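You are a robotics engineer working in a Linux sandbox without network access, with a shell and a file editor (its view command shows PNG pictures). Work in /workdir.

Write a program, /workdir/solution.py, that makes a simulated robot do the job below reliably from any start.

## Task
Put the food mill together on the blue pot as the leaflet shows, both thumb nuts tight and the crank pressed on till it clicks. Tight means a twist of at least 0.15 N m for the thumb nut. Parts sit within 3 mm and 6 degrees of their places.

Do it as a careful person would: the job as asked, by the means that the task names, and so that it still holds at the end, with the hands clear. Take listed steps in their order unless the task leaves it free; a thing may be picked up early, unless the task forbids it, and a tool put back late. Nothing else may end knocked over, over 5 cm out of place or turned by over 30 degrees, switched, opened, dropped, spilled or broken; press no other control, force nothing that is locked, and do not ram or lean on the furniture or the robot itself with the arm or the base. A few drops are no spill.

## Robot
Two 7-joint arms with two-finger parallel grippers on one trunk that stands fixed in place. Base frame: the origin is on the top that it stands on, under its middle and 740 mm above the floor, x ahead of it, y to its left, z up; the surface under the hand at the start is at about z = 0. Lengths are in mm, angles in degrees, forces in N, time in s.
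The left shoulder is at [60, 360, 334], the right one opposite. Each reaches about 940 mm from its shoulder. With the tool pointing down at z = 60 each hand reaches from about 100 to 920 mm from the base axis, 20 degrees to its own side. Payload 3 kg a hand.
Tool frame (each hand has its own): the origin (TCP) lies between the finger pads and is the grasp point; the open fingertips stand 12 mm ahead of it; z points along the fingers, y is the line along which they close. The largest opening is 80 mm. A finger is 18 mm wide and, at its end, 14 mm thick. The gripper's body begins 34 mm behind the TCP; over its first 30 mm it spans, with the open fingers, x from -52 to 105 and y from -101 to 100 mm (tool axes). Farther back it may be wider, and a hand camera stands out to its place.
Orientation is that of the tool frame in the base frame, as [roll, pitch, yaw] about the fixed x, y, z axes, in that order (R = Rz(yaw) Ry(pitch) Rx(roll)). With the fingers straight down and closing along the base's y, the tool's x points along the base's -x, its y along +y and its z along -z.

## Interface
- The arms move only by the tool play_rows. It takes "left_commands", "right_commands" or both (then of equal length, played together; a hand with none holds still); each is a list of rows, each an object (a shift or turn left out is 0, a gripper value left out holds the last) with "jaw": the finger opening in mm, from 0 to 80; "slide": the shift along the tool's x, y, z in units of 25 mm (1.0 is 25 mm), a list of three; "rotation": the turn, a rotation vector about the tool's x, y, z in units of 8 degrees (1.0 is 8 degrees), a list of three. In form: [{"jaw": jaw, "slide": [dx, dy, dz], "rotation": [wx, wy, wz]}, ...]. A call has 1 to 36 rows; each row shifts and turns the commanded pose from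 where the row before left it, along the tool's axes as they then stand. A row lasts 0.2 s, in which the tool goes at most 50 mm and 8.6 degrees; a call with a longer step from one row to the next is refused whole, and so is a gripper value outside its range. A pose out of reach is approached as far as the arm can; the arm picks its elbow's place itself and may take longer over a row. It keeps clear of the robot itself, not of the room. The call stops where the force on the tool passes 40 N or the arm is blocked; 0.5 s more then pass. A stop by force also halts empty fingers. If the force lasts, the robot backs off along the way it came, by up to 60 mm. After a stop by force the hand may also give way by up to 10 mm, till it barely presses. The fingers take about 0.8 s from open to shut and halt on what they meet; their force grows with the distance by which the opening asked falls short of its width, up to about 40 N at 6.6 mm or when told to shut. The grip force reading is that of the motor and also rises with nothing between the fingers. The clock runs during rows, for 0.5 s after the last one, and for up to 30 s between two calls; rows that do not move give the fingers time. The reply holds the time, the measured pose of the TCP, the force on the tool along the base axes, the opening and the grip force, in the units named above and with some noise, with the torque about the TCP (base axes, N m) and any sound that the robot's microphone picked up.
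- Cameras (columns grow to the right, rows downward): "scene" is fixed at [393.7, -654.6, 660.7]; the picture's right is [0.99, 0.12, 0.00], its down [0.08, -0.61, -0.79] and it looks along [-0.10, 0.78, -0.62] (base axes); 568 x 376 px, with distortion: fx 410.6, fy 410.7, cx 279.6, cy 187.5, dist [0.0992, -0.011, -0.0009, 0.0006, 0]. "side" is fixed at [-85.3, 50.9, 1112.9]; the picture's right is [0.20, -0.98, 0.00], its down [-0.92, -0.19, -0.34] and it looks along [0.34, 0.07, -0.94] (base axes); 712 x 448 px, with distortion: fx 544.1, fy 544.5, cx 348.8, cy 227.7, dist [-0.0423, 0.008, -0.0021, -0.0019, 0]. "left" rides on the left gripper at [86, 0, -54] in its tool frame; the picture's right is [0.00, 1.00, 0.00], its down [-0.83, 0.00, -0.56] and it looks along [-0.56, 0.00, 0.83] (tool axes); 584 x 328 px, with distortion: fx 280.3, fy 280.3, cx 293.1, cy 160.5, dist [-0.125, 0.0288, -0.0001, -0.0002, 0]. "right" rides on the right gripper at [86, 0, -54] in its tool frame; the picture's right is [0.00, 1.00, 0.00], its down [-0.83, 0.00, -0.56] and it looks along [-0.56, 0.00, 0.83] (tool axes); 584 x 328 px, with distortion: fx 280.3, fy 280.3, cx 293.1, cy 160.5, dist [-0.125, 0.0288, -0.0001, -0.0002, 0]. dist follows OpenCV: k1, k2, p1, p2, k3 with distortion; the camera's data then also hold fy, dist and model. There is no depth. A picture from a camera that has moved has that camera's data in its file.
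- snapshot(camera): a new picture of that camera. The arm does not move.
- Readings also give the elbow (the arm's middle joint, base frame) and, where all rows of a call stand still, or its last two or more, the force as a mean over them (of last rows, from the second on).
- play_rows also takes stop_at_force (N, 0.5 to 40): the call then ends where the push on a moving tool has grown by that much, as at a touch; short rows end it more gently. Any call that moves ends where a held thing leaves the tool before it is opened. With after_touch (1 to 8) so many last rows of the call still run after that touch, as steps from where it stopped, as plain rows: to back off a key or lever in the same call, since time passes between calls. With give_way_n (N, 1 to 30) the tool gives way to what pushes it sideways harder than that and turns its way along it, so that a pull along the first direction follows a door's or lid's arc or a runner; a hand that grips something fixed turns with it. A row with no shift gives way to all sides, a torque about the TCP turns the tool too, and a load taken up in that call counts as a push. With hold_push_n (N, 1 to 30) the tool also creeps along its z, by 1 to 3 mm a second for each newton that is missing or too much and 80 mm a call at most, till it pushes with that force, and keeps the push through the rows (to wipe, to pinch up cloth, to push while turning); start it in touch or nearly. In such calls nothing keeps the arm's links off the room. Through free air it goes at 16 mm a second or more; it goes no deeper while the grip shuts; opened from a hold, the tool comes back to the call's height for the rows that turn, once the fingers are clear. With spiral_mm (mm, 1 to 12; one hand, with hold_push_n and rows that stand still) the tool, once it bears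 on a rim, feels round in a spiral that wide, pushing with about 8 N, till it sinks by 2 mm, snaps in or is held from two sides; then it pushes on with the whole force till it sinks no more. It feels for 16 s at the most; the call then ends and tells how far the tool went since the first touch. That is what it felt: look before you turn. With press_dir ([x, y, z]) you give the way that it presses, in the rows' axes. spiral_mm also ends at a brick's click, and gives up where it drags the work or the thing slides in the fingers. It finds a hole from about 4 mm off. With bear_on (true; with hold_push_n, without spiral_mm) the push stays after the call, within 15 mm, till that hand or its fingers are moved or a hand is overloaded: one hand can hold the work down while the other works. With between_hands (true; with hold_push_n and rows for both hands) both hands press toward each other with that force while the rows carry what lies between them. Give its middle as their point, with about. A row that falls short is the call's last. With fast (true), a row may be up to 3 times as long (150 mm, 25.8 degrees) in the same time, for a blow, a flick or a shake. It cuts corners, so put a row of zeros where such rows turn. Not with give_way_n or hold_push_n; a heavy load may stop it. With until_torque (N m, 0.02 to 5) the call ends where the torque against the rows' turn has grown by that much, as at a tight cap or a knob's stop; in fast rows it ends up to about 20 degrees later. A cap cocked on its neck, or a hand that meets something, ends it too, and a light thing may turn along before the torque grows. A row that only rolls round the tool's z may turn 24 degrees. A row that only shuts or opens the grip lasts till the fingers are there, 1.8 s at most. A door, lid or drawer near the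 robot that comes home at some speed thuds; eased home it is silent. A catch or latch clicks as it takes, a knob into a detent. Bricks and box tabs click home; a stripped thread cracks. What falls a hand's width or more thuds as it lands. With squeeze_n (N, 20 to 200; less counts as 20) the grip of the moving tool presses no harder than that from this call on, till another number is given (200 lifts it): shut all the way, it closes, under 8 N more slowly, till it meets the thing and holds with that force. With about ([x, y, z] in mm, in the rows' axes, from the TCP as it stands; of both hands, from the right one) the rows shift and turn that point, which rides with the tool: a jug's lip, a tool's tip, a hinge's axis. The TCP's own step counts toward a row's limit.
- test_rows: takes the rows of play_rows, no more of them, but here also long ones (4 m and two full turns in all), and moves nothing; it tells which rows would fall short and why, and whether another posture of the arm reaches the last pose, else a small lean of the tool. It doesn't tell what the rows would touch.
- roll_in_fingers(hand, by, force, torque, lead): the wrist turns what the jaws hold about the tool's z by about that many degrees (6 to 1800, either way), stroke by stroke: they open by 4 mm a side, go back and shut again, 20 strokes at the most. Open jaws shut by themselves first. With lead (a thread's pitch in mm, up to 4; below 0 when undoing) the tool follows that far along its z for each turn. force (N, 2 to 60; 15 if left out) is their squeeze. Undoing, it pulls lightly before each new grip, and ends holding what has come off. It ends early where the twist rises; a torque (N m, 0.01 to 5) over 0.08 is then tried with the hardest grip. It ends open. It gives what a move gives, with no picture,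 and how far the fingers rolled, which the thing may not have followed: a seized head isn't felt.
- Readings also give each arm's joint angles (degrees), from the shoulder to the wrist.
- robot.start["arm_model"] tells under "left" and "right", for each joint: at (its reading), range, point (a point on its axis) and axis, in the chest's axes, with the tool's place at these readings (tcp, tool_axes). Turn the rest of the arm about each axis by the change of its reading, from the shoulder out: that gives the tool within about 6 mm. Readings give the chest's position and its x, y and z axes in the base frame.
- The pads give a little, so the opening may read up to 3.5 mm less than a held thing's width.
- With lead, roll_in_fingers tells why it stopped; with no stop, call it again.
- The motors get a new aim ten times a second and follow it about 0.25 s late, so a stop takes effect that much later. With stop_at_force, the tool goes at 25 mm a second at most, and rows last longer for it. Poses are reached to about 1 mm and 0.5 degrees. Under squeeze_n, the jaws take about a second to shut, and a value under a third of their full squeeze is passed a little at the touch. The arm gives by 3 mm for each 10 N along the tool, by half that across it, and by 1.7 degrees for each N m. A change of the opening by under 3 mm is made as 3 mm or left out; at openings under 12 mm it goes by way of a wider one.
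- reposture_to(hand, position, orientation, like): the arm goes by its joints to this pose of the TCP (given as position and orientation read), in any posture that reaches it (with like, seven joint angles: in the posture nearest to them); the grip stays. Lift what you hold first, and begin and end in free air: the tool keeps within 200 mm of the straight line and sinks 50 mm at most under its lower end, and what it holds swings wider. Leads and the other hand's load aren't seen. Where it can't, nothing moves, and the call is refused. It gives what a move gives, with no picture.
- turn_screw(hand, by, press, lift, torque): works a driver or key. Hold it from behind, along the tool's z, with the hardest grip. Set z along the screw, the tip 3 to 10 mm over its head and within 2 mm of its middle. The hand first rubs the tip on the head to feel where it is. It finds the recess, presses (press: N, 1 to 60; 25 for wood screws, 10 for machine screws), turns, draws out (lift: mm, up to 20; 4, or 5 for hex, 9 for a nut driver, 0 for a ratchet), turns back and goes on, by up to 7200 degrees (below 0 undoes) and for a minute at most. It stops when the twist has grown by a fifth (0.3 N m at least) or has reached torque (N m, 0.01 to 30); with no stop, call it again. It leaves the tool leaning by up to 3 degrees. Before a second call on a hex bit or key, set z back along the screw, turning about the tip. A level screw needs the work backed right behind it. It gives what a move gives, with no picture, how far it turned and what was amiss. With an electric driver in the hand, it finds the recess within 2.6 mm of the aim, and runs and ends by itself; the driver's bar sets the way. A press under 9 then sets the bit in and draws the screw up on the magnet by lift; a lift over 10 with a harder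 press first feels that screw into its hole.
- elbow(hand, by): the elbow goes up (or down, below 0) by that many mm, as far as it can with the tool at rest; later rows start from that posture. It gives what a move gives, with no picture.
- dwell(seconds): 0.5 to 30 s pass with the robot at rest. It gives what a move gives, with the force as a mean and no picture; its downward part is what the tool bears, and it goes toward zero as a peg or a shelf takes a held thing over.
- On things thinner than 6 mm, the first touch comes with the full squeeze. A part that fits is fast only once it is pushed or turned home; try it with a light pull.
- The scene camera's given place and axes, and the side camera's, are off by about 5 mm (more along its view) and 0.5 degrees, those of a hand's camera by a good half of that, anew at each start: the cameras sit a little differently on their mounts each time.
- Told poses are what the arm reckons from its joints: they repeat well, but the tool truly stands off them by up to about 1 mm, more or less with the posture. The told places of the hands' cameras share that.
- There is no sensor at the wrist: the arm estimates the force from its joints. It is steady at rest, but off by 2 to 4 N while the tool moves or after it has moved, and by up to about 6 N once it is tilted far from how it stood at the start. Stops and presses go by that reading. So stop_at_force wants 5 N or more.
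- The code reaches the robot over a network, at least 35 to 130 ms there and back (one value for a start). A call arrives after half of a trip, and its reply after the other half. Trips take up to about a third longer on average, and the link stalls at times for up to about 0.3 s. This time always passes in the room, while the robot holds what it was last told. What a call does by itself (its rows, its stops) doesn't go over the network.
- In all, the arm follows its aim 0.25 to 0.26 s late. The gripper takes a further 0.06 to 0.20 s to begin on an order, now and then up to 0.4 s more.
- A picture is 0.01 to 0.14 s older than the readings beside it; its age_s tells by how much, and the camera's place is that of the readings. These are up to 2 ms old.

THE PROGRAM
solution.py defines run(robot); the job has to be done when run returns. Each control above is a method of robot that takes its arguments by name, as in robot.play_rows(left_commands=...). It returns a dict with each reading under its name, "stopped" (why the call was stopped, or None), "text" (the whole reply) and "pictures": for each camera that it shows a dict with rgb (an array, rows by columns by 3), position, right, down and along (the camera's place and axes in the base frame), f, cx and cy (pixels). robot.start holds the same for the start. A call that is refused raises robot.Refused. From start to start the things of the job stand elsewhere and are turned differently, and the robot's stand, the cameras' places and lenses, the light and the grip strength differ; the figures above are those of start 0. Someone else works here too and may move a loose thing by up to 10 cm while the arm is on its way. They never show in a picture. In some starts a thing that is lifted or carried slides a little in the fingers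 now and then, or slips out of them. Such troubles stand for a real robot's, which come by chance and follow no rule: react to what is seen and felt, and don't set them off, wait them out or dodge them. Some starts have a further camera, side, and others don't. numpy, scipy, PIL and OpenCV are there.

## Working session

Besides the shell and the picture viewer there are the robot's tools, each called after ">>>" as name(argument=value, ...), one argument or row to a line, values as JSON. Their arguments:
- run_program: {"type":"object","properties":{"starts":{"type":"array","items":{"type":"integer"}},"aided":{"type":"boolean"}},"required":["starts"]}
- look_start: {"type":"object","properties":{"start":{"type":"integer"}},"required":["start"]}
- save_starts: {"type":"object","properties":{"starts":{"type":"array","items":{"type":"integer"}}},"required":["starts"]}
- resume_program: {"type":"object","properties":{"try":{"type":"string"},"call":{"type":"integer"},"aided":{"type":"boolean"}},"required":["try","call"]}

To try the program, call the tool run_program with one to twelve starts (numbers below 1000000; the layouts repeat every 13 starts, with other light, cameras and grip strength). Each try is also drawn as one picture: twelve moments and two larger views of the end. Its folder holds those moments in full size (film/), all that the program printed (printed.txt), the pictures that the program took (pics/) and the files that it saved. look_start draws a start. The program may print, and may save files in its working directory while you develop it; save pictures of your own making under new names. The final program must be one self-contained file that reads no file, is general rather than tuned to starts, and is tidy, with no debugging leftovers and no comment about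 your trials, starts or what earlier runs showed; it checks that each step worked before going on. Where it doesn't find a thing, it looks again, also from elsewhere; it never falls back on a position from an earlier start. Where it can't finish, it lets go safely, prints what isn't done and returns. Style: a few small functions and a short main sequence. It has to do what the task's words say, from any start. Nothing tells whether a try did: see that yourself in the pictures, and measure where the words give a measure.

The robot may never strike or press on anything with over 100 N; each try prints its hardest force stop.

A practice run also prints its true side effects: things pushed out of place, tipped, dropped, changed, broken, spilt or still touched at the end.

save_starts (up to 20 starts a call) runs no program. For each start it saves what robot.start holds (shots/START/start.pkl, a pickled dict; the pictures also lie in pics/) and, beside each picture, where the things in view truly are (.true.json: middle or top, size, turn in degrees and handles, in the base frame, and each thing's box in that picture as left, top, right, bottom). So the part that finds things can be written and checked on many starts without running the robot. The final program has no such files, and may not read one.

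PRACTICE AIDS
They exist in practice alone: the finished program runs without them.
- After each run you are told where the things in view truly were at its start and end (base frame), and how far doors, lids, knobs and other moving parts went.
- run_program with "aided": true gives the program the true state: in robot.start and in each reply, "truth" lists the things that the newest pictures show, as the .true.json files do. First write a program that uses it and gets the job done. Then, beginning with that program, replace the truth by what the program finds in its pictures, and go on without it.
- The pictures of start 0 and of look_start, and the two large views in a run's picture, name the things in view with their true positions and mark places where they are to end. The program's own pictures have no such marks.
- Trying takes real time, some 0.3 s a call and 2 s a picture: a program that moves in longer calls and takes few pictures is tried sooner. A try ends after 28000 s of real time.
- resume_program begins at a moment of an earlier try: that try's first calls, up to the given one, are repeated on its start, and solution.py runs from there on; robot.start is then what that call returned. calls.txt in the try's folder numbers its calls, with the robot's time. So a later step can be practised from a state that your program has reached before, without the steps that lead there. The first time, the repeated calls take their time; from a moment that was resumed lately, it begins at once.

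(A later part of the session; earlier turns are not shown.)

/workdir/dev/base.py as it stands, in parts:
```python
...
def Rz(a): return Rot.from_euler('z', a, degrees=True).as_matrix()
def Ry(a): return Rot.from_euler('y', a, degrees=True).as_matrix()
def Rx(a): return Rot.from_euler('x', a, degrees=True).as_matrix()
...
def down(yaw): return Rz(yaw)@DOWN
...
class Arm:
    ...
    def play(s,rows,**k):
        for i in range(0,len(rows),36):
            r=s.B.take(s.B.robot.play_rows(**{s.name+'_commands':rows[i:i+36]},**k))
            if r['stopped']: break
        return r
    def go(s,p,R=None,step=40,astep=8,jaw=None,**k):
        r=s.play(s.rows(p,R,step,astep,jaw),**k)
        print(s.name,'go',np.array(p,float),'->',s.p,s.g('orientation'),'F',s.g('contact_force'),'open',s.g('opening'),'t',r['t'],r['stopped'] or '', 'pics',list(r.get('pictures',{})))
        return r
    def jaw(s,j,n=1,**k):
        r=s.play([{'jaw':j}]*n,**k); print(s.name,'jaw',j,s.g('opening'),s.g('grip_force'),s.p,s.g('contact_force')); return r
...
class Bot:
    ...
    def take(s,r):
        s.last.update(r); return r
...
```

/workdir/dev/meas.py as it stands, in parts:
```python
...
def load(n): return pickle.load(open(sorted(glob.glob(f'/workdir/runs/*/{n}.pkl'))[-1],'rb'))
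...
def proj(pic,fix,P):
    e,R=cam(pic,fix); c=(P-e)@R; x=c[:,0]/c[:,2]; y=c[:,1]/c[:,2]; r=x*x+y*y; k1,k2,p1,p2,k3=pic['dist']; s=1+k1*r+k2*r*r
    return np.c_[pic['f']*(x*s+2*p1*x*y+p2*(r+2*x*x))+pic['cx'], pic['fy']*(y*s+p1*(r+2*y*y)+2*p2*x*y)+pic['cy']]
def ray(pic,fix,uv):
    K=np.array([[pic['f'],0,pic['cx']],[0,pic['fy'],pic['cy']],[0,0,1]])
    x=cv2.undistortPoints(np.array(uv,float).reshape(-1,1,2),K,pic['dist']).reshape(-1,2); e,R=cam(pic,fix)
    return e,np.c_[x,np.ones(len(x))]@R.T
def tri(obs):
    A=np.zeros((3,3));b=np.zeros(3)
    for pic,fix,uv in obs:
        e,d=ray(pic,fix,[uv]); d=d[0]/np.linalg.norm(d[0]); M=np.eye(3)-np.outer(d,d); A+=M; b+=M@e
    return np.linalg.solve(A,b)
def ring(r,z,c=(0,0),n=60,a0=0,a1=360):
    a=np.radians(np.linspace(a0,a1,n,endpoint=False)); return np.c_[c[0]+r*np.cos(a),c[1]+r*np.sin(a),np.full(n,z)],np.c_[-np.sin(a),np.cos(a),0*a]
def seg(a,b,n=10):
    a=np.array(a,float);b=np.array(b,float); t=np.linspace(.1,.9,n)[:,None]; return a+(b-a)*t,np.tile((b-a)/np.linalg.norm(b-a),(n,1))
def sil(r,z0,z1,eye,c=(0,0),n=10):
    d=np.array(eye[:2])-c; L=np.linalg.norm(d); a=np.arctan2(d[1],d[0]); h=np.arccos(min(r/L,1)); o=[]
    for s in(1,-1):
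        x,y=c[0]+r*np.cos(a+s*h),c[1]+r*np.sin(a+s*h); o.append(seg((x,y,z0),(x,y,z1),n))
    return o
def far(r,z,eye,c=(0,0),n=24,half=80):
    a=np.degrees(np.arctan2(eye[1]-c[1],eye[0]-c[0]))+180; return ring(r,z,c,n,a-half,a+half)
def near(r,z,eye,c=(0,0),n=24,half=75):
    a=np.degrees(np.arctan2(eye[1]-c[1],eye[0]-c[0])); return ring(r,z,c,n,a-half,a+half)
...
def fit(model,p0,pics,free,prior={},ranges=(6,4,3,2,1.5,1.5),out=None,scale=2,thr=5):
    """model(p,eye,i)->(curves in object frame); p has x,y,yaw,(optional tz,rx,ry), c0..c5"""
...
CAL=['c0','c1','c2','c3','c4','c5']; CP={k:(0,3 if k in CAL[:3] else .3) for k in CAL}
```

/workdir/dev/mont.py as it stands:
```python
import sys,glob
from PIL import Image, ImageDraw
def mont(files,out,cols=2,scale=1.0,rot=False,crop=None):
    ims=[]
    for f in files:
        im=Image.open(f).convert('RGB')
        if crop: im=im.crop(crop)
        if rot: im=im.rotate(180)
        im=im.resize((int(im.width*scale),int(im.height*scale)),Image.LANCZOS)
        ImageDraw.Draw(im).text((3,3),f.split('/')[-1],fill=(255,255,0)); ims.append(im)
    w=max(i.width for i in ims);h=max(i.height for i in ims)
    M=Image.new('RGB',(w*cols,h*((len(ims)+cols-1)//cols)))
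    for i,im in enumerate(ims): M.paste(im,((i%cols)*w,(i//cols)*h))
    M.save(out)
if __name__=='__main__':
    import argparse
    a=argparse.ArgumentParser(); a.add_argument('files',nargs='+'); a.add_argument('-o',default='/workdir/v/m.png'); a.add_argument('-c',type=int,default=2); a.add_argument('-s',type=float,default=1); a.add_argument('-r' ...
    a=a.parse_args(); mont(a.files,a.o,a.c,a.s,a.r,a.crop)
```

View /workdir/v/m.png

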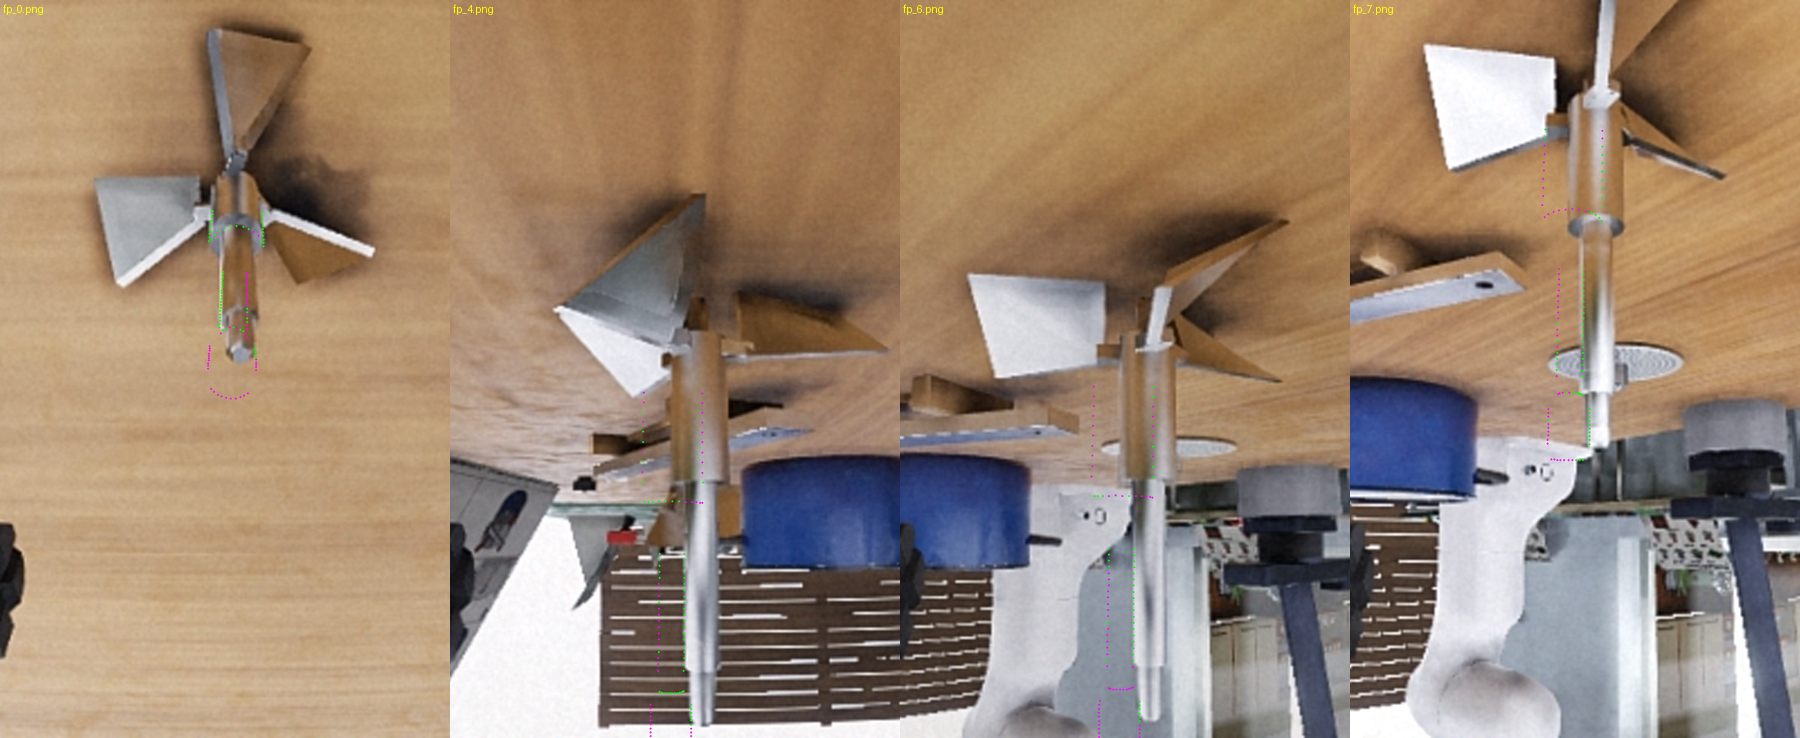

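```bash
cd /workdir; cat > /tmp/b.py <<'E'
import sys; sys.path.insert(0,'/workdir/dev')
from meas import *
L=load('e3'); pics=[l[4] for l in L[0:8]]
def uv(X,Y): return ((X%450)/.75+580)/3-.4, Y/.75/3-.4
obs=[(0,'tip',uv(240,353)),(4,'tip',uv(704,724)),(6,'tip',uv(1151,720)),(7,'tip',uv(1601,444)),(0,'sh',uv(237,234)),(4,'sh',uv(700,482)),(6,'sh',uv(1148,481)),(7,'sh',uv(1596,226)),(4,'s2',uv(703,670)),(6,'s2',uv(1150,666)),(7,'s2',uv(1598,393)),(4,'hb',uv(698,333)),(6,'hb',uv(1146,336)),(4,'pin',uv(696,298)),(6,'pin',uv(1146,298))]
names=['tip','sh','s2','hb','pin']
def res(x):
    return np.concatenate([proj(pics[i],x[7:],np.array([[x[0],x[1],x[2+names.index(n)]]]))[0]-u for i,n,u in obs]+[x[7:]/np.array([3,3,3,.3,.3,.3])*.5,[(x[2]-104.5)*5]])
x=least_squares(res,np.r_[422,-262,104,52,92,20,8,np.zeros(6)]).x; print(x,res(x).std())
def m3(p,eye,i):
    o=sil(p['r1'],26,p['z1']-2,eye)+sil(p['r2'],p['z1']+8,p['z2']-1,eye,n=20)+sil(p['r3'],p['z2']+2,p['z3']-2,eye)
    o+=[near(p['r1'],p['z1'],eye,n=12),near(p['r2'],p['z2'],eye,n=10)]
    o+=[far(p['r4'],p['z3'],eye,n=10,half=60) if i in(0,1,2,3,5,7) else near(p['r4'],p['z3'],eye,n=10,half=60)]
    return o
p=dict(x=x[0],y=x[1],yaw=38,r1=7,r2=4,r3=3,r4=2.3,z1=x[3],z2=x[4],z3=x[2]); p.update(zip(CAL,x[7:]))
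p=fit(m3,p,pics,['x','y','r1','r2','r3','r4','z1','z2','z3']+CAL,dict(CP,z3=(104.5,.1)),ranges=(4,3,2,1.5),out='fp',scale=3)
fix=np.array([p[k] for k in CAL]); R=Rot.from_euler('z',p['yaw'],degrees=True).as_matrix(); t=np.array([p['x'],p['y'],0])
for nm,o in dict(bot_out=[(0,(310,47)),(6,(1290,220))],top_out=[(0,(214,33)),(6,(1172,275))], b2_bot_out=[(6,(968,274)),(7,(1425,45)),(0,(96,178))],b2_top_out=[(6,(996,377)),(7,(1449,167)),(0,(117,280))],b2_bot_in=[(6,(1105,283)),(7,(1555,59)),(0,(199,178))],b2_top_in=[(6,(1103,359)),(7,(1552,127))],b3_top=[(0,(374,251)),(6,(1281,380)),(7,(1724,177))]).items():
    P=(tri([(pics[i],fix,uv(*u)) for i,u in o])-t)@R; print(nm,P,'r',np.hypot(*P[:2]).round(1),'a',np.degrees(np.arctan2(P[1],P[0])).round(1))
pickle.dump(p,open('/tmp/pp.pkl','wb'))
# start 1 right camera: crank, spacer, disc, nut, bar
L=load('e2')
def one(i): return [L[i][4]]
E
python3 /tmp/b.py; python3 dev/mont.py v/fp_[0467].png -c 4 -s 0.6 --crop 680 0 1080 984
```

```text
[ 418.23 -262.31  104.5    50.98   92.86   14.39    4.59   -2.99    1.63   -6.23   -0.25    0.07    0.16] 0.5312403607303743
x=418.03(0.04) y=-262.03(0.02) r1=6.96(0.05) r2=3.68(0.03) r3=2.45(0.03) r4=2.09(0.12) z1=50.37(0.16) z2=92.55(0.20) z3=104.20(0.20) c0=-3.08(0.18) c1=1.63(0.36) c2=-7.64(0.25) c3=0.01(0.13) c4=0.11(0.07) c5=-0.06(0.04) | med 0.32
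bot_out [-31.15  34.9  -31.89] r 46.8 a 131.8
top_out [-23.53  22.62 -14.49] r 32.6 a 136.1
b2_bot_out [ 15.35 -35.75  17.31] r 38.9 a -66.8
b2_top_out [ 18.51 -37.26  42.09] r 41.6 a -63.6
b2_bot_in [ 4.89 -7.57  2.19] r 9.0 a -57.1
b2_top_in [11.16  1.54 19.92] r 11.3 a 7.8
b3_top [-15.38   9.15  38.63] r 17.9 a 149.3
```

View /workdir/v/m.png

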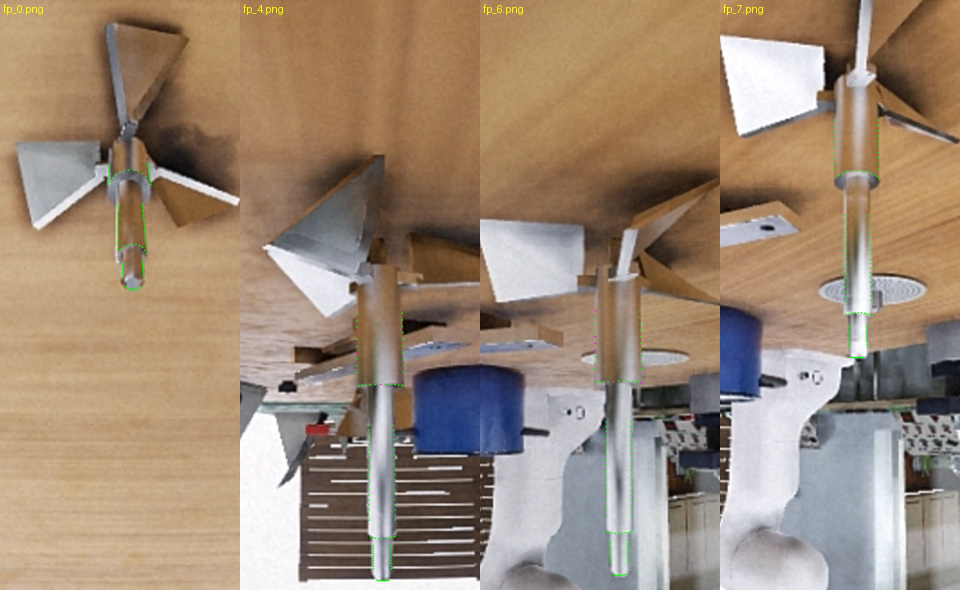

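```bash
cd /workdir; cat > /tmp/b.py <<'E'
import sys; sys.path.insert(0,'/workdir/dev')
from meas import *
L=load('e3'); pics=[l[4] for l in L[0:8]]
def uv(X,Y): return ((X%450)/.75+580)/3-.4, Y/.75/3-.4
p=pickle.load(open('/tmp/pp.pkl','rb'))
fix=np.array([p[k] for k in CAL]); R=Rot.from_euler('z',p['yaw'],degrees=True).as_matrix(); t=np.array([p['x'],p['y'],0])
C={}
for nm,o in dict(bo=[(6,(968,274)),(7,(1425,45))],to=[(6,(996,377)),(7,(1449,167))],bi=[(6,(1105,283)),(7,(1555,59))],ti=[(6,(1103,359)),(7,(1552,127))]).items():
    P=(tri([(pics[i],fix,uv(*u)) for i,u in o])-t)@R; print(nm,P,'r',np.hypot(*P[:2]).round(1),'a',np.degrees(np.arctan2(P[1],P[0])).round(1))
    p[nm+'r']=np.hypot(*P[:2]); p[nm+'a']=np.degrees(np.arctan2(P[1],P[0])); p[nm+'z']=P[2]
def m(p,eye,i):
    o=sil(p['r1'],26,p['z1']-2,eye)+sil(p['r2'],p['z1']+8,p['z2']-1,eye,n=20)+sil(p['r3'],p['z2']+2,p['z3']-2,eye)
    o+=[near(p['r1'],p['z1'],eye,n=12),near(p['r2'],p['z2'],eye,n=10)]
    for k in range(3):
        def P(n): a=np.radians(p[n+'a']+120*k); return np.array([p[n+'r']*np.cos(a),p[n+'r']*np.sin(a),p[n+'z']])
        o+=[seg(P('bi'),P('bo')),seg(P('bo'),P('to')),seg(P('to'),P('ti')),seg(P('ti'),P('bi'),4)]
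    return o
fr=[n+k for n in('bo','to','bi','ti') for k in 'raz']
p=fit(m,p,pics,fr,{},ranges=(4,3,2,1.5),out='fp',scale=3)
E
python3 /tmp/b.py; python3 dev/mont.py v/fp_[0146].png -c 4 -s 0.6 --crop 580 0 1180 600
```

```text
bo [45.16 -6.79  0.5 ] r 45.7 a -8.5
to [41.39 21.24 19.96] r 46.5 a 27.2
bi [10.77 -2.67  0.81] r 11.1 a -13.9
ti [11.16  1.54 19.92] r 11.3 a 7.8
bor=46.08(0.10) boa=-8.03(0.10) boz=-0.01(0.13) tor=47.39(0.10) toa=28.40(0.10) toz=19.85(0.09) bir=11.01(0.17) bia=-9.63(0.50) biz=-0.00(0.19) tir=12.07(0.19) tia=20.63(0.37) tiz=19.85(0.10) | med 0.3
```

View /workdir/v/m.png

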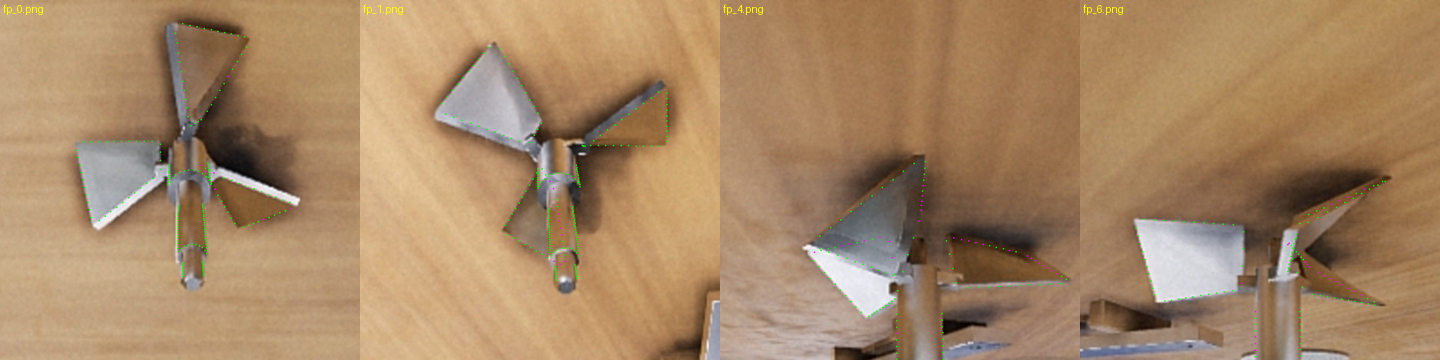

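```bash
cd /workdir; cat > /tmp/b.py <<'E'
import sys; sys.path.insert(0,'/workdir/dev')
from meas import *
L=load('e2'); pics=[L[i][4] for i in (7,8,9)]
def uv(X,Y): return (X%580)/2.2+160-.3,(Y%462)/2.2+50-.3
z0=np.zeros(6)
obs=[(0,'knobtop',uv(138,163)),(0,'hubtop',uv(413,242)),(2,'hubbot',uv(1302,162)),(1,'knobtop',uv(787,333)),(1,'hubtop',uv(864,132)),(1,'hubbot',uv(957,131)),(0,'armend',uv(115,311)),(0,'armend2',uv(115,327)),(1,'armend',uv(918,376)),(1,'armend2',uv(934,376)),(2,'armend',uv(1641,204)),(2,'armend2',uv(1643,187))]
def pts(x):
    R=Rot.from_euler('xyz',[x[3],x[4],x[5]],degrees=True).as_matrix()
    d=dict(knobtop=(x[6],0,39),hubtop=(0,0,x[7]),hubbot=(0,0,0),armend=(x[8],x[9],x[10]),armend2=(x[8],x[9],x[11]))
    return {k:R@np.array(v)+x[:3] for k,v in d.items()}
def res(x):
    P=pts(x); return np.concatenate([proj(pics[i],x[12:],P[n][None])[0]-u for i,n,u in obs]+[x[12:]/np.array([3,3,5,.3,.3,.3])*.5,[(x[2]-9)*3,(x[3]-91),x[4]+2,x[5]]])
x=least_squares(res,np.r_[274,-164,9,91,-2,0,58,21,69,7,5,1,z0]).x; print(x,res(x).std())
def m(p,eye,i):
    k=(p['kx'],0)
    o=sil(p['hr'],1,p['hz']-3,eye)+sil(p['kr'],p['k0'],p['k1'],eye,k)
    if eye[2]>25: o+=[ring(p['ht'],p['hz'],n=24),ring(p['kt'],p['kz'],k,n=24)]
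    if eye[2]<-5: o+=[ring(p['hr'],0,n=20,a0=60,a1=300),ring(p['hole'],0,n=16)]
    if eye[2]<25: o+=[near(p['kr'],p['k1'],eye,k,n=10,half=50)] if eye[2]<-5 else []
    o+=[seg((12,p['aw'],p['a0']),(66,p['aw'],p['a0']),20),seg((12,p['aw'],p['a1']),(46,p['aw'],p['a1']),14),seg((p['ax'],p['aw'],p['a0']),(p['ax'],p['aw'],p['a1']),3)]
    if eye[2]>25: o+=[seg((12,-p['aw'],p['a1']),(44,-p['aw'],p['a1']),14)]
    if eye[2]<-5: o+=[seg((12,-p['aw'],p['a0']),(66,-p['aw'],p['a0']),14)]
    return o
p=dict(x=x[0],y=x[1],tz=x[2],rx=x[3],ry=x[4],yaw=x[5],kx=x[6],hz=x[7],ax=x[8],aw=x[9],a1=x[10],a0=x[11],hr=9,kr=11,k0=13,k1=35,ht=7,kt=7,kz=39,hole=3.5); p.update(zip(CAL,x[12:]))
CP['c2']=(0,5)
p=fit(m,p,pics,'x y tz rx ry yaw kx hz ax aw a0 a1 hr kr k1 ht kt kz hole'.split()+CAL,dict(CP,tz=(9,.1)),ranges=(3,2,1.5,1.5),out='fc',scale=4)
c={k:p[k] for k in CAL}
def tube(p,eye,i): return sil(p['r'],1,p['h']-1,eye)+[ring(p['r'],p['h'],n=40),ring(p['ri'],p['h'],n=24),near(p['r'],0,eye)]
print('spacer'); fit(tube,dict(c,x=299,y=-46,r=8.7,h=16.5,ri=5),[L[10][4]],'x y r ri'.split(),ranges=(9,6,4,3,2),out='fs',scale=4)
print('nut'); fit(tube,dict(c,x=494,y=-4,r=12.6,h=16,ri=3.5),[L[12][4]],'x y r ri'.split(),ranges=(9,6,4,3,2),out='fn',scale=4)
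def disc(p,eye,i): return sil(p['r'],5,p['h']-1,eye)+[ring(p['r'],p['h'],n=40),ring(p['ri'],p['h'],n=24),ring(p['R'],p['t'],n=100)]
print('disc'); fit(disc,dict(c,x=158,y=-7,r=8,h=19,ri=4,R=48.5,t=3),[L[11][4]],'x y r ri h R'.split(),ranges=(9,6,4,3,2),out='fd',scale=4)
def bar(p,eye,i):
    a,w=p['a'],p['w']; return [seg((-a,w,22),(a,w,22),40),seg((-a,-w,22),(a,-w,22),40),seg((a,w,22),(a,-w,22)),seg((-a,w,22),(-a,-w,22)),ring(p['r0'],22,n=20),ring(p['r1'],22,(p['hx'],0),n=20),ring(p['r1'],22,(-p['hx'],0),n=20)]
print('bar'); fit(bar,dict(c,x=416,y=-89,yaw=-79,a=112,w=12,r0=4.5,r1=3.7,hx=98),[L[13][4]],'x y yaw a w r0 r1 hx'.split(),ranges=(6,4,3,2),out='fr',scale=2)
def pot(p,eye,i): return [ring(p['ro'],p['z'],n=100),ring(p['ri'],p['z'],n=100)]
print('pot'); fit(pot,dict(x=405,y=168,ro=82,ri=77,z=89),[L[18][4]],'x y ro ri'.split(),ranges=(3,3,2),out='fo',scale=2)
pic=L[18][4]
for nm,u in dict(out=(1408,1111),out_in=(1408,1128),l=(1348,1150),l_in=(1366,1150),r=(1470,1150)).items():
    e,d=ray(pic,z0,[((u[0]-934)/1.6,(u[1]-1048)/1.6)]); 
    print(nm,[((e+d[0]*(z-e[2])/d[0][2]-[405,168,0])@Rot.from_euler('z',-77,degrees=True).as_matrix()) for z in (70,76)])
E
python3 /tmp/b.py; python3 dev/mont.py v/fc_[012].png v/f[snd]_0.png -c 3 -s 0.55 --crop 700 200 1640 1000
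```

```text
[ 275.73 -163.97    9.01   91.02   -2.17    0.12   55.23   18.94   65.09    4.39    5.61    1.61    2.36   -0.37    6.58   -0.36   -0.03    0.02] 0.46178565456088705Traceback (most recent call last):
  File "/tmp/b.py", line 26, in <module>
    p=fit(m,p,pics,'x y tz rx ry yaw kx hz ax aw a0 a1 hr kr k1 ht kt kz hole'.split()+CAL,dict(CP,tz=(9,.1)),ranges=(3,2,1.5,1.5),out='fc',scale=4)
  File "/workdir/dev/meas.py", line 60, in fit
    r=least_squares(res,[p[k] for k in free],loss='cauchy',f_scale=.5); p.update(zip(free,r.x))
    return func(*args, **kwargs)
    result = trf(vector_fun.fun, vector_fun.jac, x0, f0, J0, lb, ub, ftol, xtol,
                 gtol, max_nfev, x_scale, loss_function, tr_solver,
                 tr_options.copy(), verbose, callback=callback_wrapped)
    return trf_no_bounds(
        fun, jac, x0, f0, J0, ftol, xtol, gtol, max_nfev, x_scale,
        loss_function, tr_solver, tr_options, verbose, callback=callback)
    f_new = fun(x_new)
    self._update_fun()
    ~~~~~~~~~~~~~~~~^^
    self.f = self.fun_wrapped(xp_copy(self.x))
             ~~~~~~~~~~~~~~~~^^^^^^^^^^^^^^^^^
    return np.atleast_1d(self.fun(x))
                         ~~~~~~~~^^^
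    return self.f(x, *self.args, **self.kwargs)
           ~~~~~~^^^^^^^^^^^^^^^^^^^^^^^^^^^^^^
  File "/workdir/dev/meas.py", line 59, in res
    return np.concatenate([((uvs(q,i)[0]-o[0])*o[1]).sum(1)*o[2] for i,o in enumerate(obs)]+[[(q[k]-m)/s*.5 for k,(m,s) in prior.items()]])
                             ~~~~~~~~~~~^~~~~
ValueError: operands could not be broadcast together with shapes (139,2) (77,2) 
Traceback (most recent call last):
  File "/workdir/dev/mont.py", line 18, in <module>
    a=a.parse_args(); mont(a.files,a.o,a.c,a.s,a.r,a.crop)
                      ~~~~^^^^^^^^^^^^^^^^^^^^^^^^^^^^^^^^
  File "/workdir/dev/mont.py", line 6, in mont
    im=Image.open(f).convert('RGB')
       ~~~~~~~~~~^^^
FileNotFoundError: [Errno 2] No such file or directory: 'v/fc_[012].png'
```

View /workdir/v/m.png

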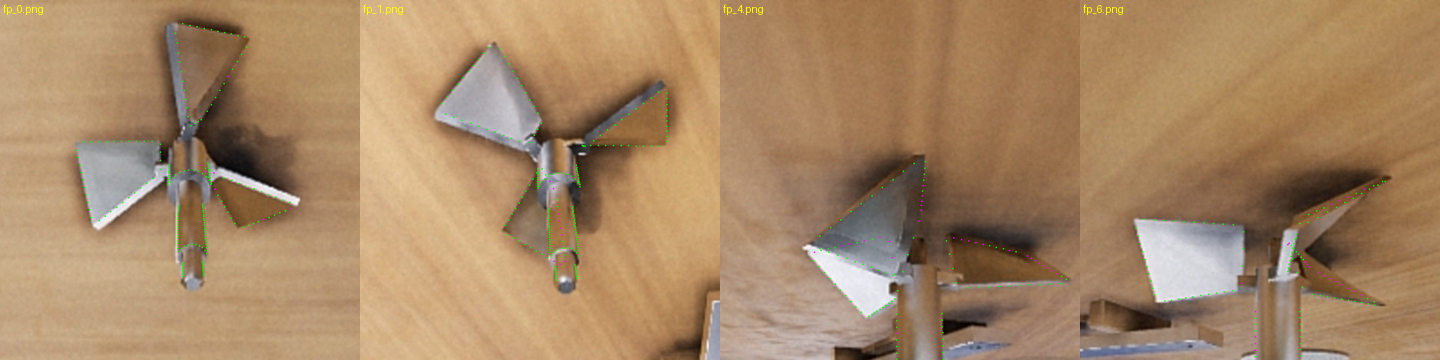

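```bash
cd /workdir; python3 - <<'E'
s=open('/tmp/b.py').read()
s=s.replace("if eye[2]>25","if i==0").replace("if eye[2]<-5","if i==2").replace("if eye[2]<25","if i>0")
s=s.replace("[(x[2]-9)*3,","[(x[2]-9)*3,(x[8]-69)*3,")
s=s.replace("p=fit(m,p,pics,","pics+=[L[0][4]]\np=fit(m,p,pics,").replace("dict(CP,tz=(9,.1))","dict(CP,tz=(9,.1),kz=(39,.05))")
open('/tmp/b.py','w').write(s)
E
python3 /tmp/b.py && python3 dev/mont.py v/fc_[012].png v/f[snd]_0.png -c 3 -s 0.55 --crop 700 200 1640 1000
```

```text
[ 274.19 -163.28    9.     91.1    -1.9    -1.05   59.44   19.71   68.86    4.91    3.75   -0.48    2.16   -0.51   -1.19   -0.41    0.14   -0.34] 0.597144268186463
x=274.62(0.13) y=-163.86(0.20) tz=9.00(0.10) rx=91.36(0.35) ry=-2.06(0.18) yaw=-0.38(0.31) kx=57.77(0.32) hz=19.02(0.17) ax=67.31(0.34) aw=5.17(0.08) a0=0.27(0.14) a1=4.99(0.11) hr=8.60(0.06) kr=11.06(0.07) k1=33.65(0.31) ht=6.97(0.12) kt=6.88(0.12) kz=38.99(0.05) hole=3.83(0.11) c0=2.42(0.30) c1=-0.16(0.29) c2=2.21(0.62) c3=-0.33(0.12) c4=-0.05(0.12) c5=0.06(0.24) | med 0.24
spacer
x=298.14(0.06) y=-46.58(0.04) r=8.66(0.04) ri=4.12(0.11) | med 0.44
nut
x=493.63(0.09) y=-4.67(0.05) r=12.49(0.05) ri=3.57(0.10) | med 0.4
disc
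x=158.16(0.04) y=-6.59(0.05) r=8.53(0.05) ri=4.53(0.09) h=18.65(0.11) R=47.73(0.03) | med 0.25
bar
x=415.69(0.04) y=-88.93(0.05) yaw=-79.91(0.04) a=110.71(0.09) w=11.79(0.05) r0=4.80(0.09) r1=3.87(0.07) hx=96.94(0.09) | med 0.2
pot
x=405.45(0.10) y=170.10(0.08) ro=80.45(0.10) ri=76.70(0.08) | med 0.31
out [array([  -2.53, -109.57,   70.  ]), array([  -2.49, -110.67,   76.  ])]
out_in [array([  -2.57, -102.22,   70.  ]), array([  -2.53, -103.54,   76.  ])]
l [array([ 24.73, -92.44,  70.  ]), array([ 23.97, -94.04,  76.  ])]
l_in [array([ 16.5 , -92.38,  70.  ]), array([ 15.98, -93.99,  76.  ])]
r [array([-30.89, -92.61,  70.  ]), array([-30.03, -94.21,  76.  ])]
```

View /workdir/v/m.png

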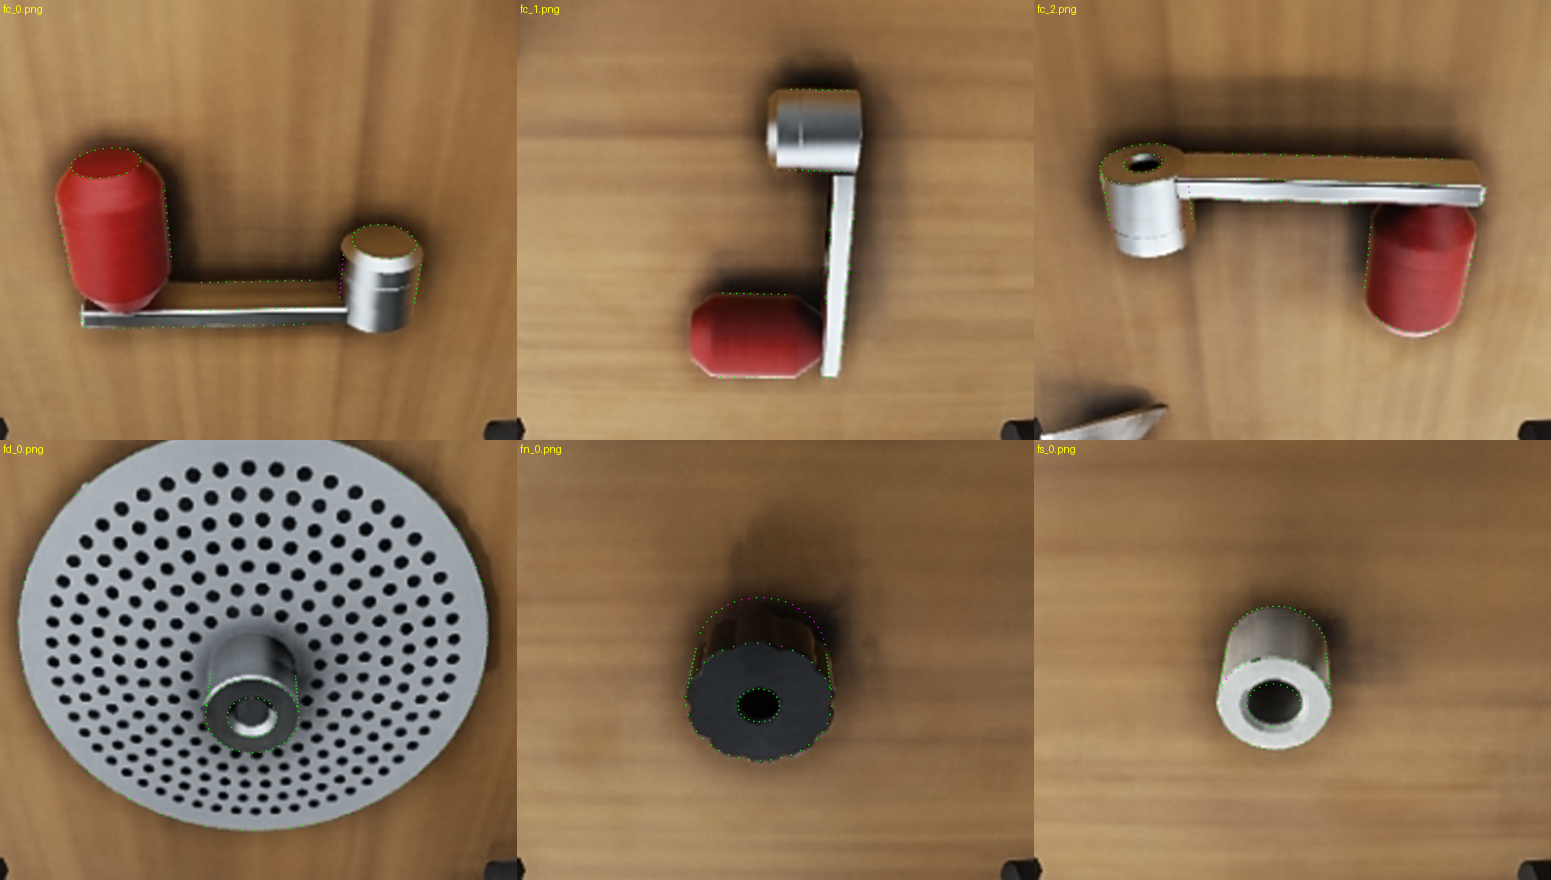

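```bash
cd /workdir
cat > dev/e4.py <<'E'
def run(robot):
    B=Bot(robot); L,R=B.L,B.R
    log=[]
    def T(n):
        r=robot.snapshot(camera='scene'); t=[t for t in r['truth'] if t['name']==n]; print('TRUE',[(x['name'],x['centre'],x['yaw'],x['tilt'],x['foot_top_z']) for x in t]); return t
    def snap(A,tag): log.append((tag,A.name,A.p,A.R,A.snap()))
    for i in range(4): L.go([400,400,300],down(20))
    for i in range(2): L.play([{'slide':[0,0,0]}]*2); print(L.p,L.g('orientation'))
    for i in range(3): L.go([400,402,300],down(20))
    for i in range(2): L.go([400,402.5,300],down(20))
    c=np.array([305,513,0.]); yaw=21
    d=Rz(yaw-90)@[1,0,0]   # handle direction
    g=c+d*106+[0,0,66]; Rg=down(yaw-90+180)
    L.go(g+[0,0,80],Rg,jaw=45); L.go(g+[0,0,80],Rg); L.go(g,Rg,step=15); L.go(g,Rg)
    r=L.jaw(0); print(r['text']); snap(L,'held')
    L.go(g+[0,0,30],Rg,step=8); r=B.take(robot.dwell(seconds=1)); print(L.g('contact_force'),L.g('ft_torque')); T('mill bowl'); snap(L,'lift')
    L.go(g+[0,0,130],Rg,step=15); T('mill bowl')
    pc=np.array([405,168,0.]); py=-77
    d=Rz(py-90)@[1,0,0]; g2=pc+d*106+[0,0,66+54]; R2=down(py-90+180)
    L.go(g2+[0,0,76],R2,step=20,astep=6); L.go(g2+[0,0,76],R2); T('mill bowl'); snap(L,'over'); print(L.g('joint angles'))
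    L.go(g2+[0,0,15],R2,step=10); T('mill bowl')
    r=L.go(g2+[0,0,-10],R2,step=2,stop_at_force=6); print(r['text']); T('mill bowl'); snap(L,'set')
    L.jaw(45); L.go(L.p+[0,0,100]); T('mill bowl'); T('enamel pot'); snap(L,'done')
    pickle.dump(log,open('e4.pkl','wb'))
E
cat dev/base.py dev/e4.py > solution.py
```

```text
(no output)
```

>>> run_program(
  starts=[1],
  aided=true,
)

```text
start 1: the program ran to its end; ended at 37 s after 37 calls; force stops 0; side effects: none; picture: runs/006_start1/film.png
truly, at the start (base frame, mm): enamel pot middle [405.0, 168.0, 45.0], turned -77.0 degrees; mill bowl middle [305.0, 513.0, 48.0], turned 21.0 degrees; sieve disc middle [158.0, -7.0, 10.0], turned -74.0 degrees; mill paddle middle [244.0, -284.0, 52.0], turned 62.0 degrees; spacer sleeve middle [299.0, -46.0, 8.0], turned -23.0 degrees; cross bar middle [416.0, -89.0, 18.0], turned -79.0 degrees; thumb nut middle [202.0, 157.0, 8.0], turned -1.0 degrees; thumb nut middle [494.0, -4.0, 8.0], turned 20.0 degrees; mill crank middle [304.0, -183.0, 10.0], turned 0.0 degrees; leaflet middle [689.0, 239.0, 133.0], turned -83.0 degrees; bar rest middle [416.0, -89.0, 7.0], turned -79.0 degrees
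truly, at the end (base frame, mm): enamel pot middle [405.0, 168.0, 45.0], turned -77.0 degrees; mill bowl middle [405.0, 168.0, 108.0], turned -77.0 degrees; sieve disc middle [158.0, -7.0, 10.0], turned -74.0 degrees; mill paddle middle [244.0, -284.0, 52.0], turned 62.0 degrees; spacer sleeve middle [299.0, -46.0, 8.0], turned -23.0 degrees; cross bar middle [416.0, -89.0, 18.0], turned -79.0 degrees; thumb nut middle [202.0, 157.0, 8.0], turned -1.0 degrees; thumb nut middle [494.0, -4.0, 8.0], turned 20.0 degrees; mill crank middle [304.0, -183.0, 10.0], turned 0.0 degrees; bar rest middle [416.0, -89.0, 7.0], turned -79.0 degrees; leaflet middle [689.0, 239.0, 133.0], turned -83.0 degrees
2.4 413.6  95.9] [179.9, -0.6, -68.6] F [-0.8, -0.7, -4.1] open 22.1 t 21.3  pics []
[-1.7, -1.0, -3.5] [-0.25, -0.37, -0.13]
TRUE [('mill bowl', [304.0, 512.0, 80.0], 21.0, 1, [29.0, 130.0])]
left go [343. 414. 196.] -> [343.2 414.6 195.9] [-179.8, 0.1, -69.4] F [-0.9, 0.1, -4.5] open 22.1 t 25.1  pics []
TRUE [('mill bowl', [306.0, 514.0, 180.0], 21.0, 1, [129.0, 231.0])]
left go [301.7 144.2 196. ] -> [302.5 143.5 196.3] [179.5, -0.3, -166.7] F [-0.7, -1.0, -2.4] open 22.1 t 29.3  pics []
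left go [301.7 144.2 196. ] -> [301.7 145.  196.1] [-179.4, -0.1, -167.2] F [-1.4, 0.8, -2.1] open 22.1 t 30.1  pics []
TRUE [('mill bowl', [405.0, 168.0, 179.0], -77.0, 1, [128.0, 230.0])]
[-16.8, -54.4, 67.0, 163.6, 58.5, 62.0, 12.8]
left go [301.7 144.2 135. ] -> [301.8 143.8 135.8] [179.9, 0.3, -166.8] F [-0.5, -0.2, -2.6] open 22.1 t 32.3  pics []
TRUE [('mill bowl', [405.0, 168.0, 120.0], -77.0, 2, [69.0, 171.0])]
left go [301.7 144.2 110. ] -> [301.7 144.1 125.4] [180.0, 0.4, -166.8] F [-0.7, -2.4, -1.2] open 22.1 t 34.5 stopped in row 7 (left hand): the force on the tool changed by as much as was asked; the commanded pose now lies on the row's line, as far along as the tool got pics []
t: 34.5
left_position: [301.7, 144.1, 125.4]
left_orientation: [180.0, 0.4, -166.8]
left_contact_force: [-0.7, -2.4, -1.2]
left_ft_torque: [0.16, -0.04, 0.15]
left_opening: 22.1
left_grip_force: 40.8
left_joint angles: [-26.0, -45.5, 84.4, 163.8, 69.6, 48.8, 8.8]
left_elbow: [-101.1, 190.0, 561.0]
right_position: [506.4, -187.4, 344.3]
right_orientation: [180.0, 0.0, 180.0]
right_contact_force: [0.9, 0.2, 0.2]
right_ft_torque: [0.03, -0.04, -0.07]
right_opening: 80.0
right_grip_force: 0.0
right_joint angles: [14.7, -12.4, 6.1, 130.5, 1.5, 61.8, 20.0]
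right_elbow: [70.1, -348.0, 660.0]
left joints allow a turn about the tool's z of: [250.0, -110.0]
chest position: [0.1, -0.1, 334.0]
chest axes: [[1.0, 0.0, 0.0], [0.0, 1.0, 0.0], [0.0, 0.0, 1.0]]
stopped in row 7 (left hand): the force on the tool changed by as much as was asked; the commanded pose now lies on the row's line, as far along as the tool got
TRUE [('mill bowl', [405.0, 168.0, 109.0], -77.0, 2, [58.0, 161.0])]
left jaw 45 45.1 0.0 [301.8 144.2 125.5] [-1.7, -1.7, 0.9]
left go [301.8 144.2 225.5] -> [302.  144.8 224.8] [-179.8, 0.1, -166.8] F [-0.9, -1.3, -0.3] open 45.1 t 37.1  pics []
TRUE [('mill bowl', [405.0, 168.0, 108.0], -77.0, 0, [60.0, 155.0])]
TRUE [('enamel pot', [405.0, 168.0, 45.0], -77.0, 0, [0.0, 90.0])]
```

```bash
cd /workdir; d=$(ls -d runs/* | tail -1); echo $d; grep -v '^right_\|^chest\|elbow' $d/printed.txt | cut -c1-200 | head -60; tail -1 $d/calls.txt
```

```text
runs/006_start1
left go [400. 400. 300.] -> [399.8 400.1 300.1] [-179.9, 0.0, -160.1] F [-0.4, -3.5, 0.4] open 80.0 t 1.3  pics []
left go [400. 400. 300.] -> [399.8 400.1 300.1] [-180.0, 0.0, -160.2] F [-0.5, -3.2, 0.3] open 80.0 t 2.1  pics []
left go [400. 400. 300.] -> [399.8 400.1 300. ] [180.0, 0.0, -159.7] F [-0.3, -2.6, 0.8] open 80.0 t 2.9  pics []
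left go [400. 400. 300.] -> [400.9 400.4 299.9] [-180.0, 0.0, -160.2] F [-0.5, -1.4, 0.8] open 80.0 t 3.7  pics []
[400.9 400.4 299.9] [-180.0, 0.0, -160.2]
[400.9 400.4 299.9] [-180.0, 0.0, -160.2]
left go [400. 402. 300.] -> [399.5 401.2 299.9] [-180.0, 0.0, -159.7] F [-1.1, -1.0, 1.4] open 80.0 t 6.5  pics []
left go [400. 402. 300.] -> [400.4 402.3 300. ] [-180.0, 0.0, -160.2] F [-1.7, -1.6, 1.2] open 80.0 t 7.3  pics []
left go [400. 402. 300.] -> [400.3 402.3 300. ] [-180.0, 0.0, -160.2] F [-1.8, -1.5, 1.1] open 80.0 t 8.2  pics []
left go [400.  402.5 300. ] -> [399.3 401.9 300. ] [180.0, 0.0, -159.7] F [-0.7, -1.1, 1.0] open 80.0 t 8.9  pics []
left go [400.  402.5 300. ] -> [400.4 402.1 300. ] [180.0, 0.0, -160.2] F [-1.3, -0.6, 1.0] open 80.0 t 9.8  pics []
left go [343. 414. 146.] -> [342.7 415.7 145.8] [-179.9, -0.1, -68.9] F [-0.7, -0.9, 2.3] open 45.1 t 12.8  pics []
left go [343. 414. 146.] -> [343.5 413.7 145.9] [-179.9, -0.1, -68.8] F [-1.4, 0.2, 1.3] open 45.1 t 13.6  pics []
left go [343. 414.  66.] -> [341.5 413.6  66.7] [179.8, 0.5, -69.1] F [0.7, 0.1, 1.3] open 45.1 t 15.9  pics []
left go [343. 414.  66.] -> [343.6 414.3  66.1] [-179.7, -0.1, -69.1] F [0.5, -1.8, 0.5] open 45.1 t 16.9  pics []
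left jaw 0 22.1 41.1 [343.7 414.2  65.9] [0.7, -0.1, 1.5]
t: 18.1
left_position: [343.7, 414.2, 65.9]
left_orientation: [-179.9, 0.0, -69.2]
left_contact_force: [0.7, -0.1, 1.5]
left_mean force: [0.16, -1.64, 1.87]
left_ft_torque: [-0.3, -0.22, -0.02]
left_opening: 22.1
left_grip_force: 41.1
left_joint angles: [-119.9, -3.3, 118.4, 173.2, 30.1, 5.8, 79.4]
left joints allow a turn about the tool's z of: [290.0, -70.0]
left go [343. 414.  96.] -> [342.4 413.6  95.9] [179.9, -0.6, -68.6] F [-0.8, -0.7, -4.1] open 22.1 t 21.3  pics []
[-1.7, -1.0, -3.5] [-0.25, -0.37, -0.13]
TRUE [('mill bowl', [304.0, 512.0, 80.0], 21.0, 1, [29.0, 130.0])]
left go [343. 414. 196.] -> [343.2 414.6 195.9] [-179.8, 0.1, -69.4] F [-0.9, 0.1, -4.5] open 22.1 t 25.1  pics []
TRUE [('mill bowl', [306.0, 514.0, 180.0], 21.0, 1, [129.0, 231.0])]
left go [301.7 144.2 196. ] -> [302.5 143.5 196.3] [179.5, -0.3, -166.7] F [-0.7, -1.0, -2.4] open 22.1 t 29.3  pics []
left go [301.7 144.2 196. ] -> [301.7 145.  196.1] [-179.4, -0.1, -167.2] F [-1.4, 0.8, -2.1] open 22.1 t 30.1  pics []
TRUE [('mill bowl', [405.0, 168.0, 179.0], -77.0, 1, [128.0, 230.0])]
[-16.8, -54.4, 67.0, 163.6, 58.5, 62.0, 12.8]
left go [301.7 144.2 135. ] -> [301.8 143.8 135.8] [179.9, 0.3, -166.8] F [-0.5, -0.2, -2.6] open 22.1 t 32.3  pics []
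TRUE [('mill bowl', [405.0, 168.0, 120.0], -77.0, 2, [69.0, 171.0])]
left go [301.7 144.2 110. ] -> [301.7 144.1 125.4] [180.0, 0.4, -166.8] F [-0.7, -2.4, -1.2] open 22.1 t 34.5 stopped in row 7 (left hand): the force on the tool changed by as much as was asked; the c
t: 34.5
left_position: [301.7, 144.1, 125.4]
left_orientation: [180.0, 0.4, -166.8]
left_contact_force: [-0.7, -2.4, -1.2]
left_ft_torque: [0.16, -0.04, 0.15]
left_opening: 22.1
left_grip_force: 40.8
left_joint angles: [-26.0, -45.5, 84.4, 163.8, 69.6, 48.8, 8.8]
left joints allow a turn about the tool's z of: [250.0, -110.0]
stopped in row 7 (left hand): the force on the tool changed by as much as was asked; the commanded pose now lies on the row's line, as far along as the tool got
TRUE [('mill bowl', [405.0, 168.0, 109.0], -77.0, 2, [58.0, 161.0])]
left jaw 45 45.1 0.0 [301.8 144.2 125.5] [-1.7, -1.7, 0.9]
left go [301.8 144.2 225.5] -> [302.  144.8 224.8] [-179.8, 0.1, -166.8] F [-0.9, -1.3, -0.3] open 45.1 t 37.1  pics []
TRUE [('mill bowl', [405.0, 168.0, 108.0], -77.0, 0, [60.0, 155.0])]
TRUE [('enamel pot', [405.0, 168.0, 45.0], -77.0, 0, [0.0, 90.0])]
37 37.4 s snapshot
```

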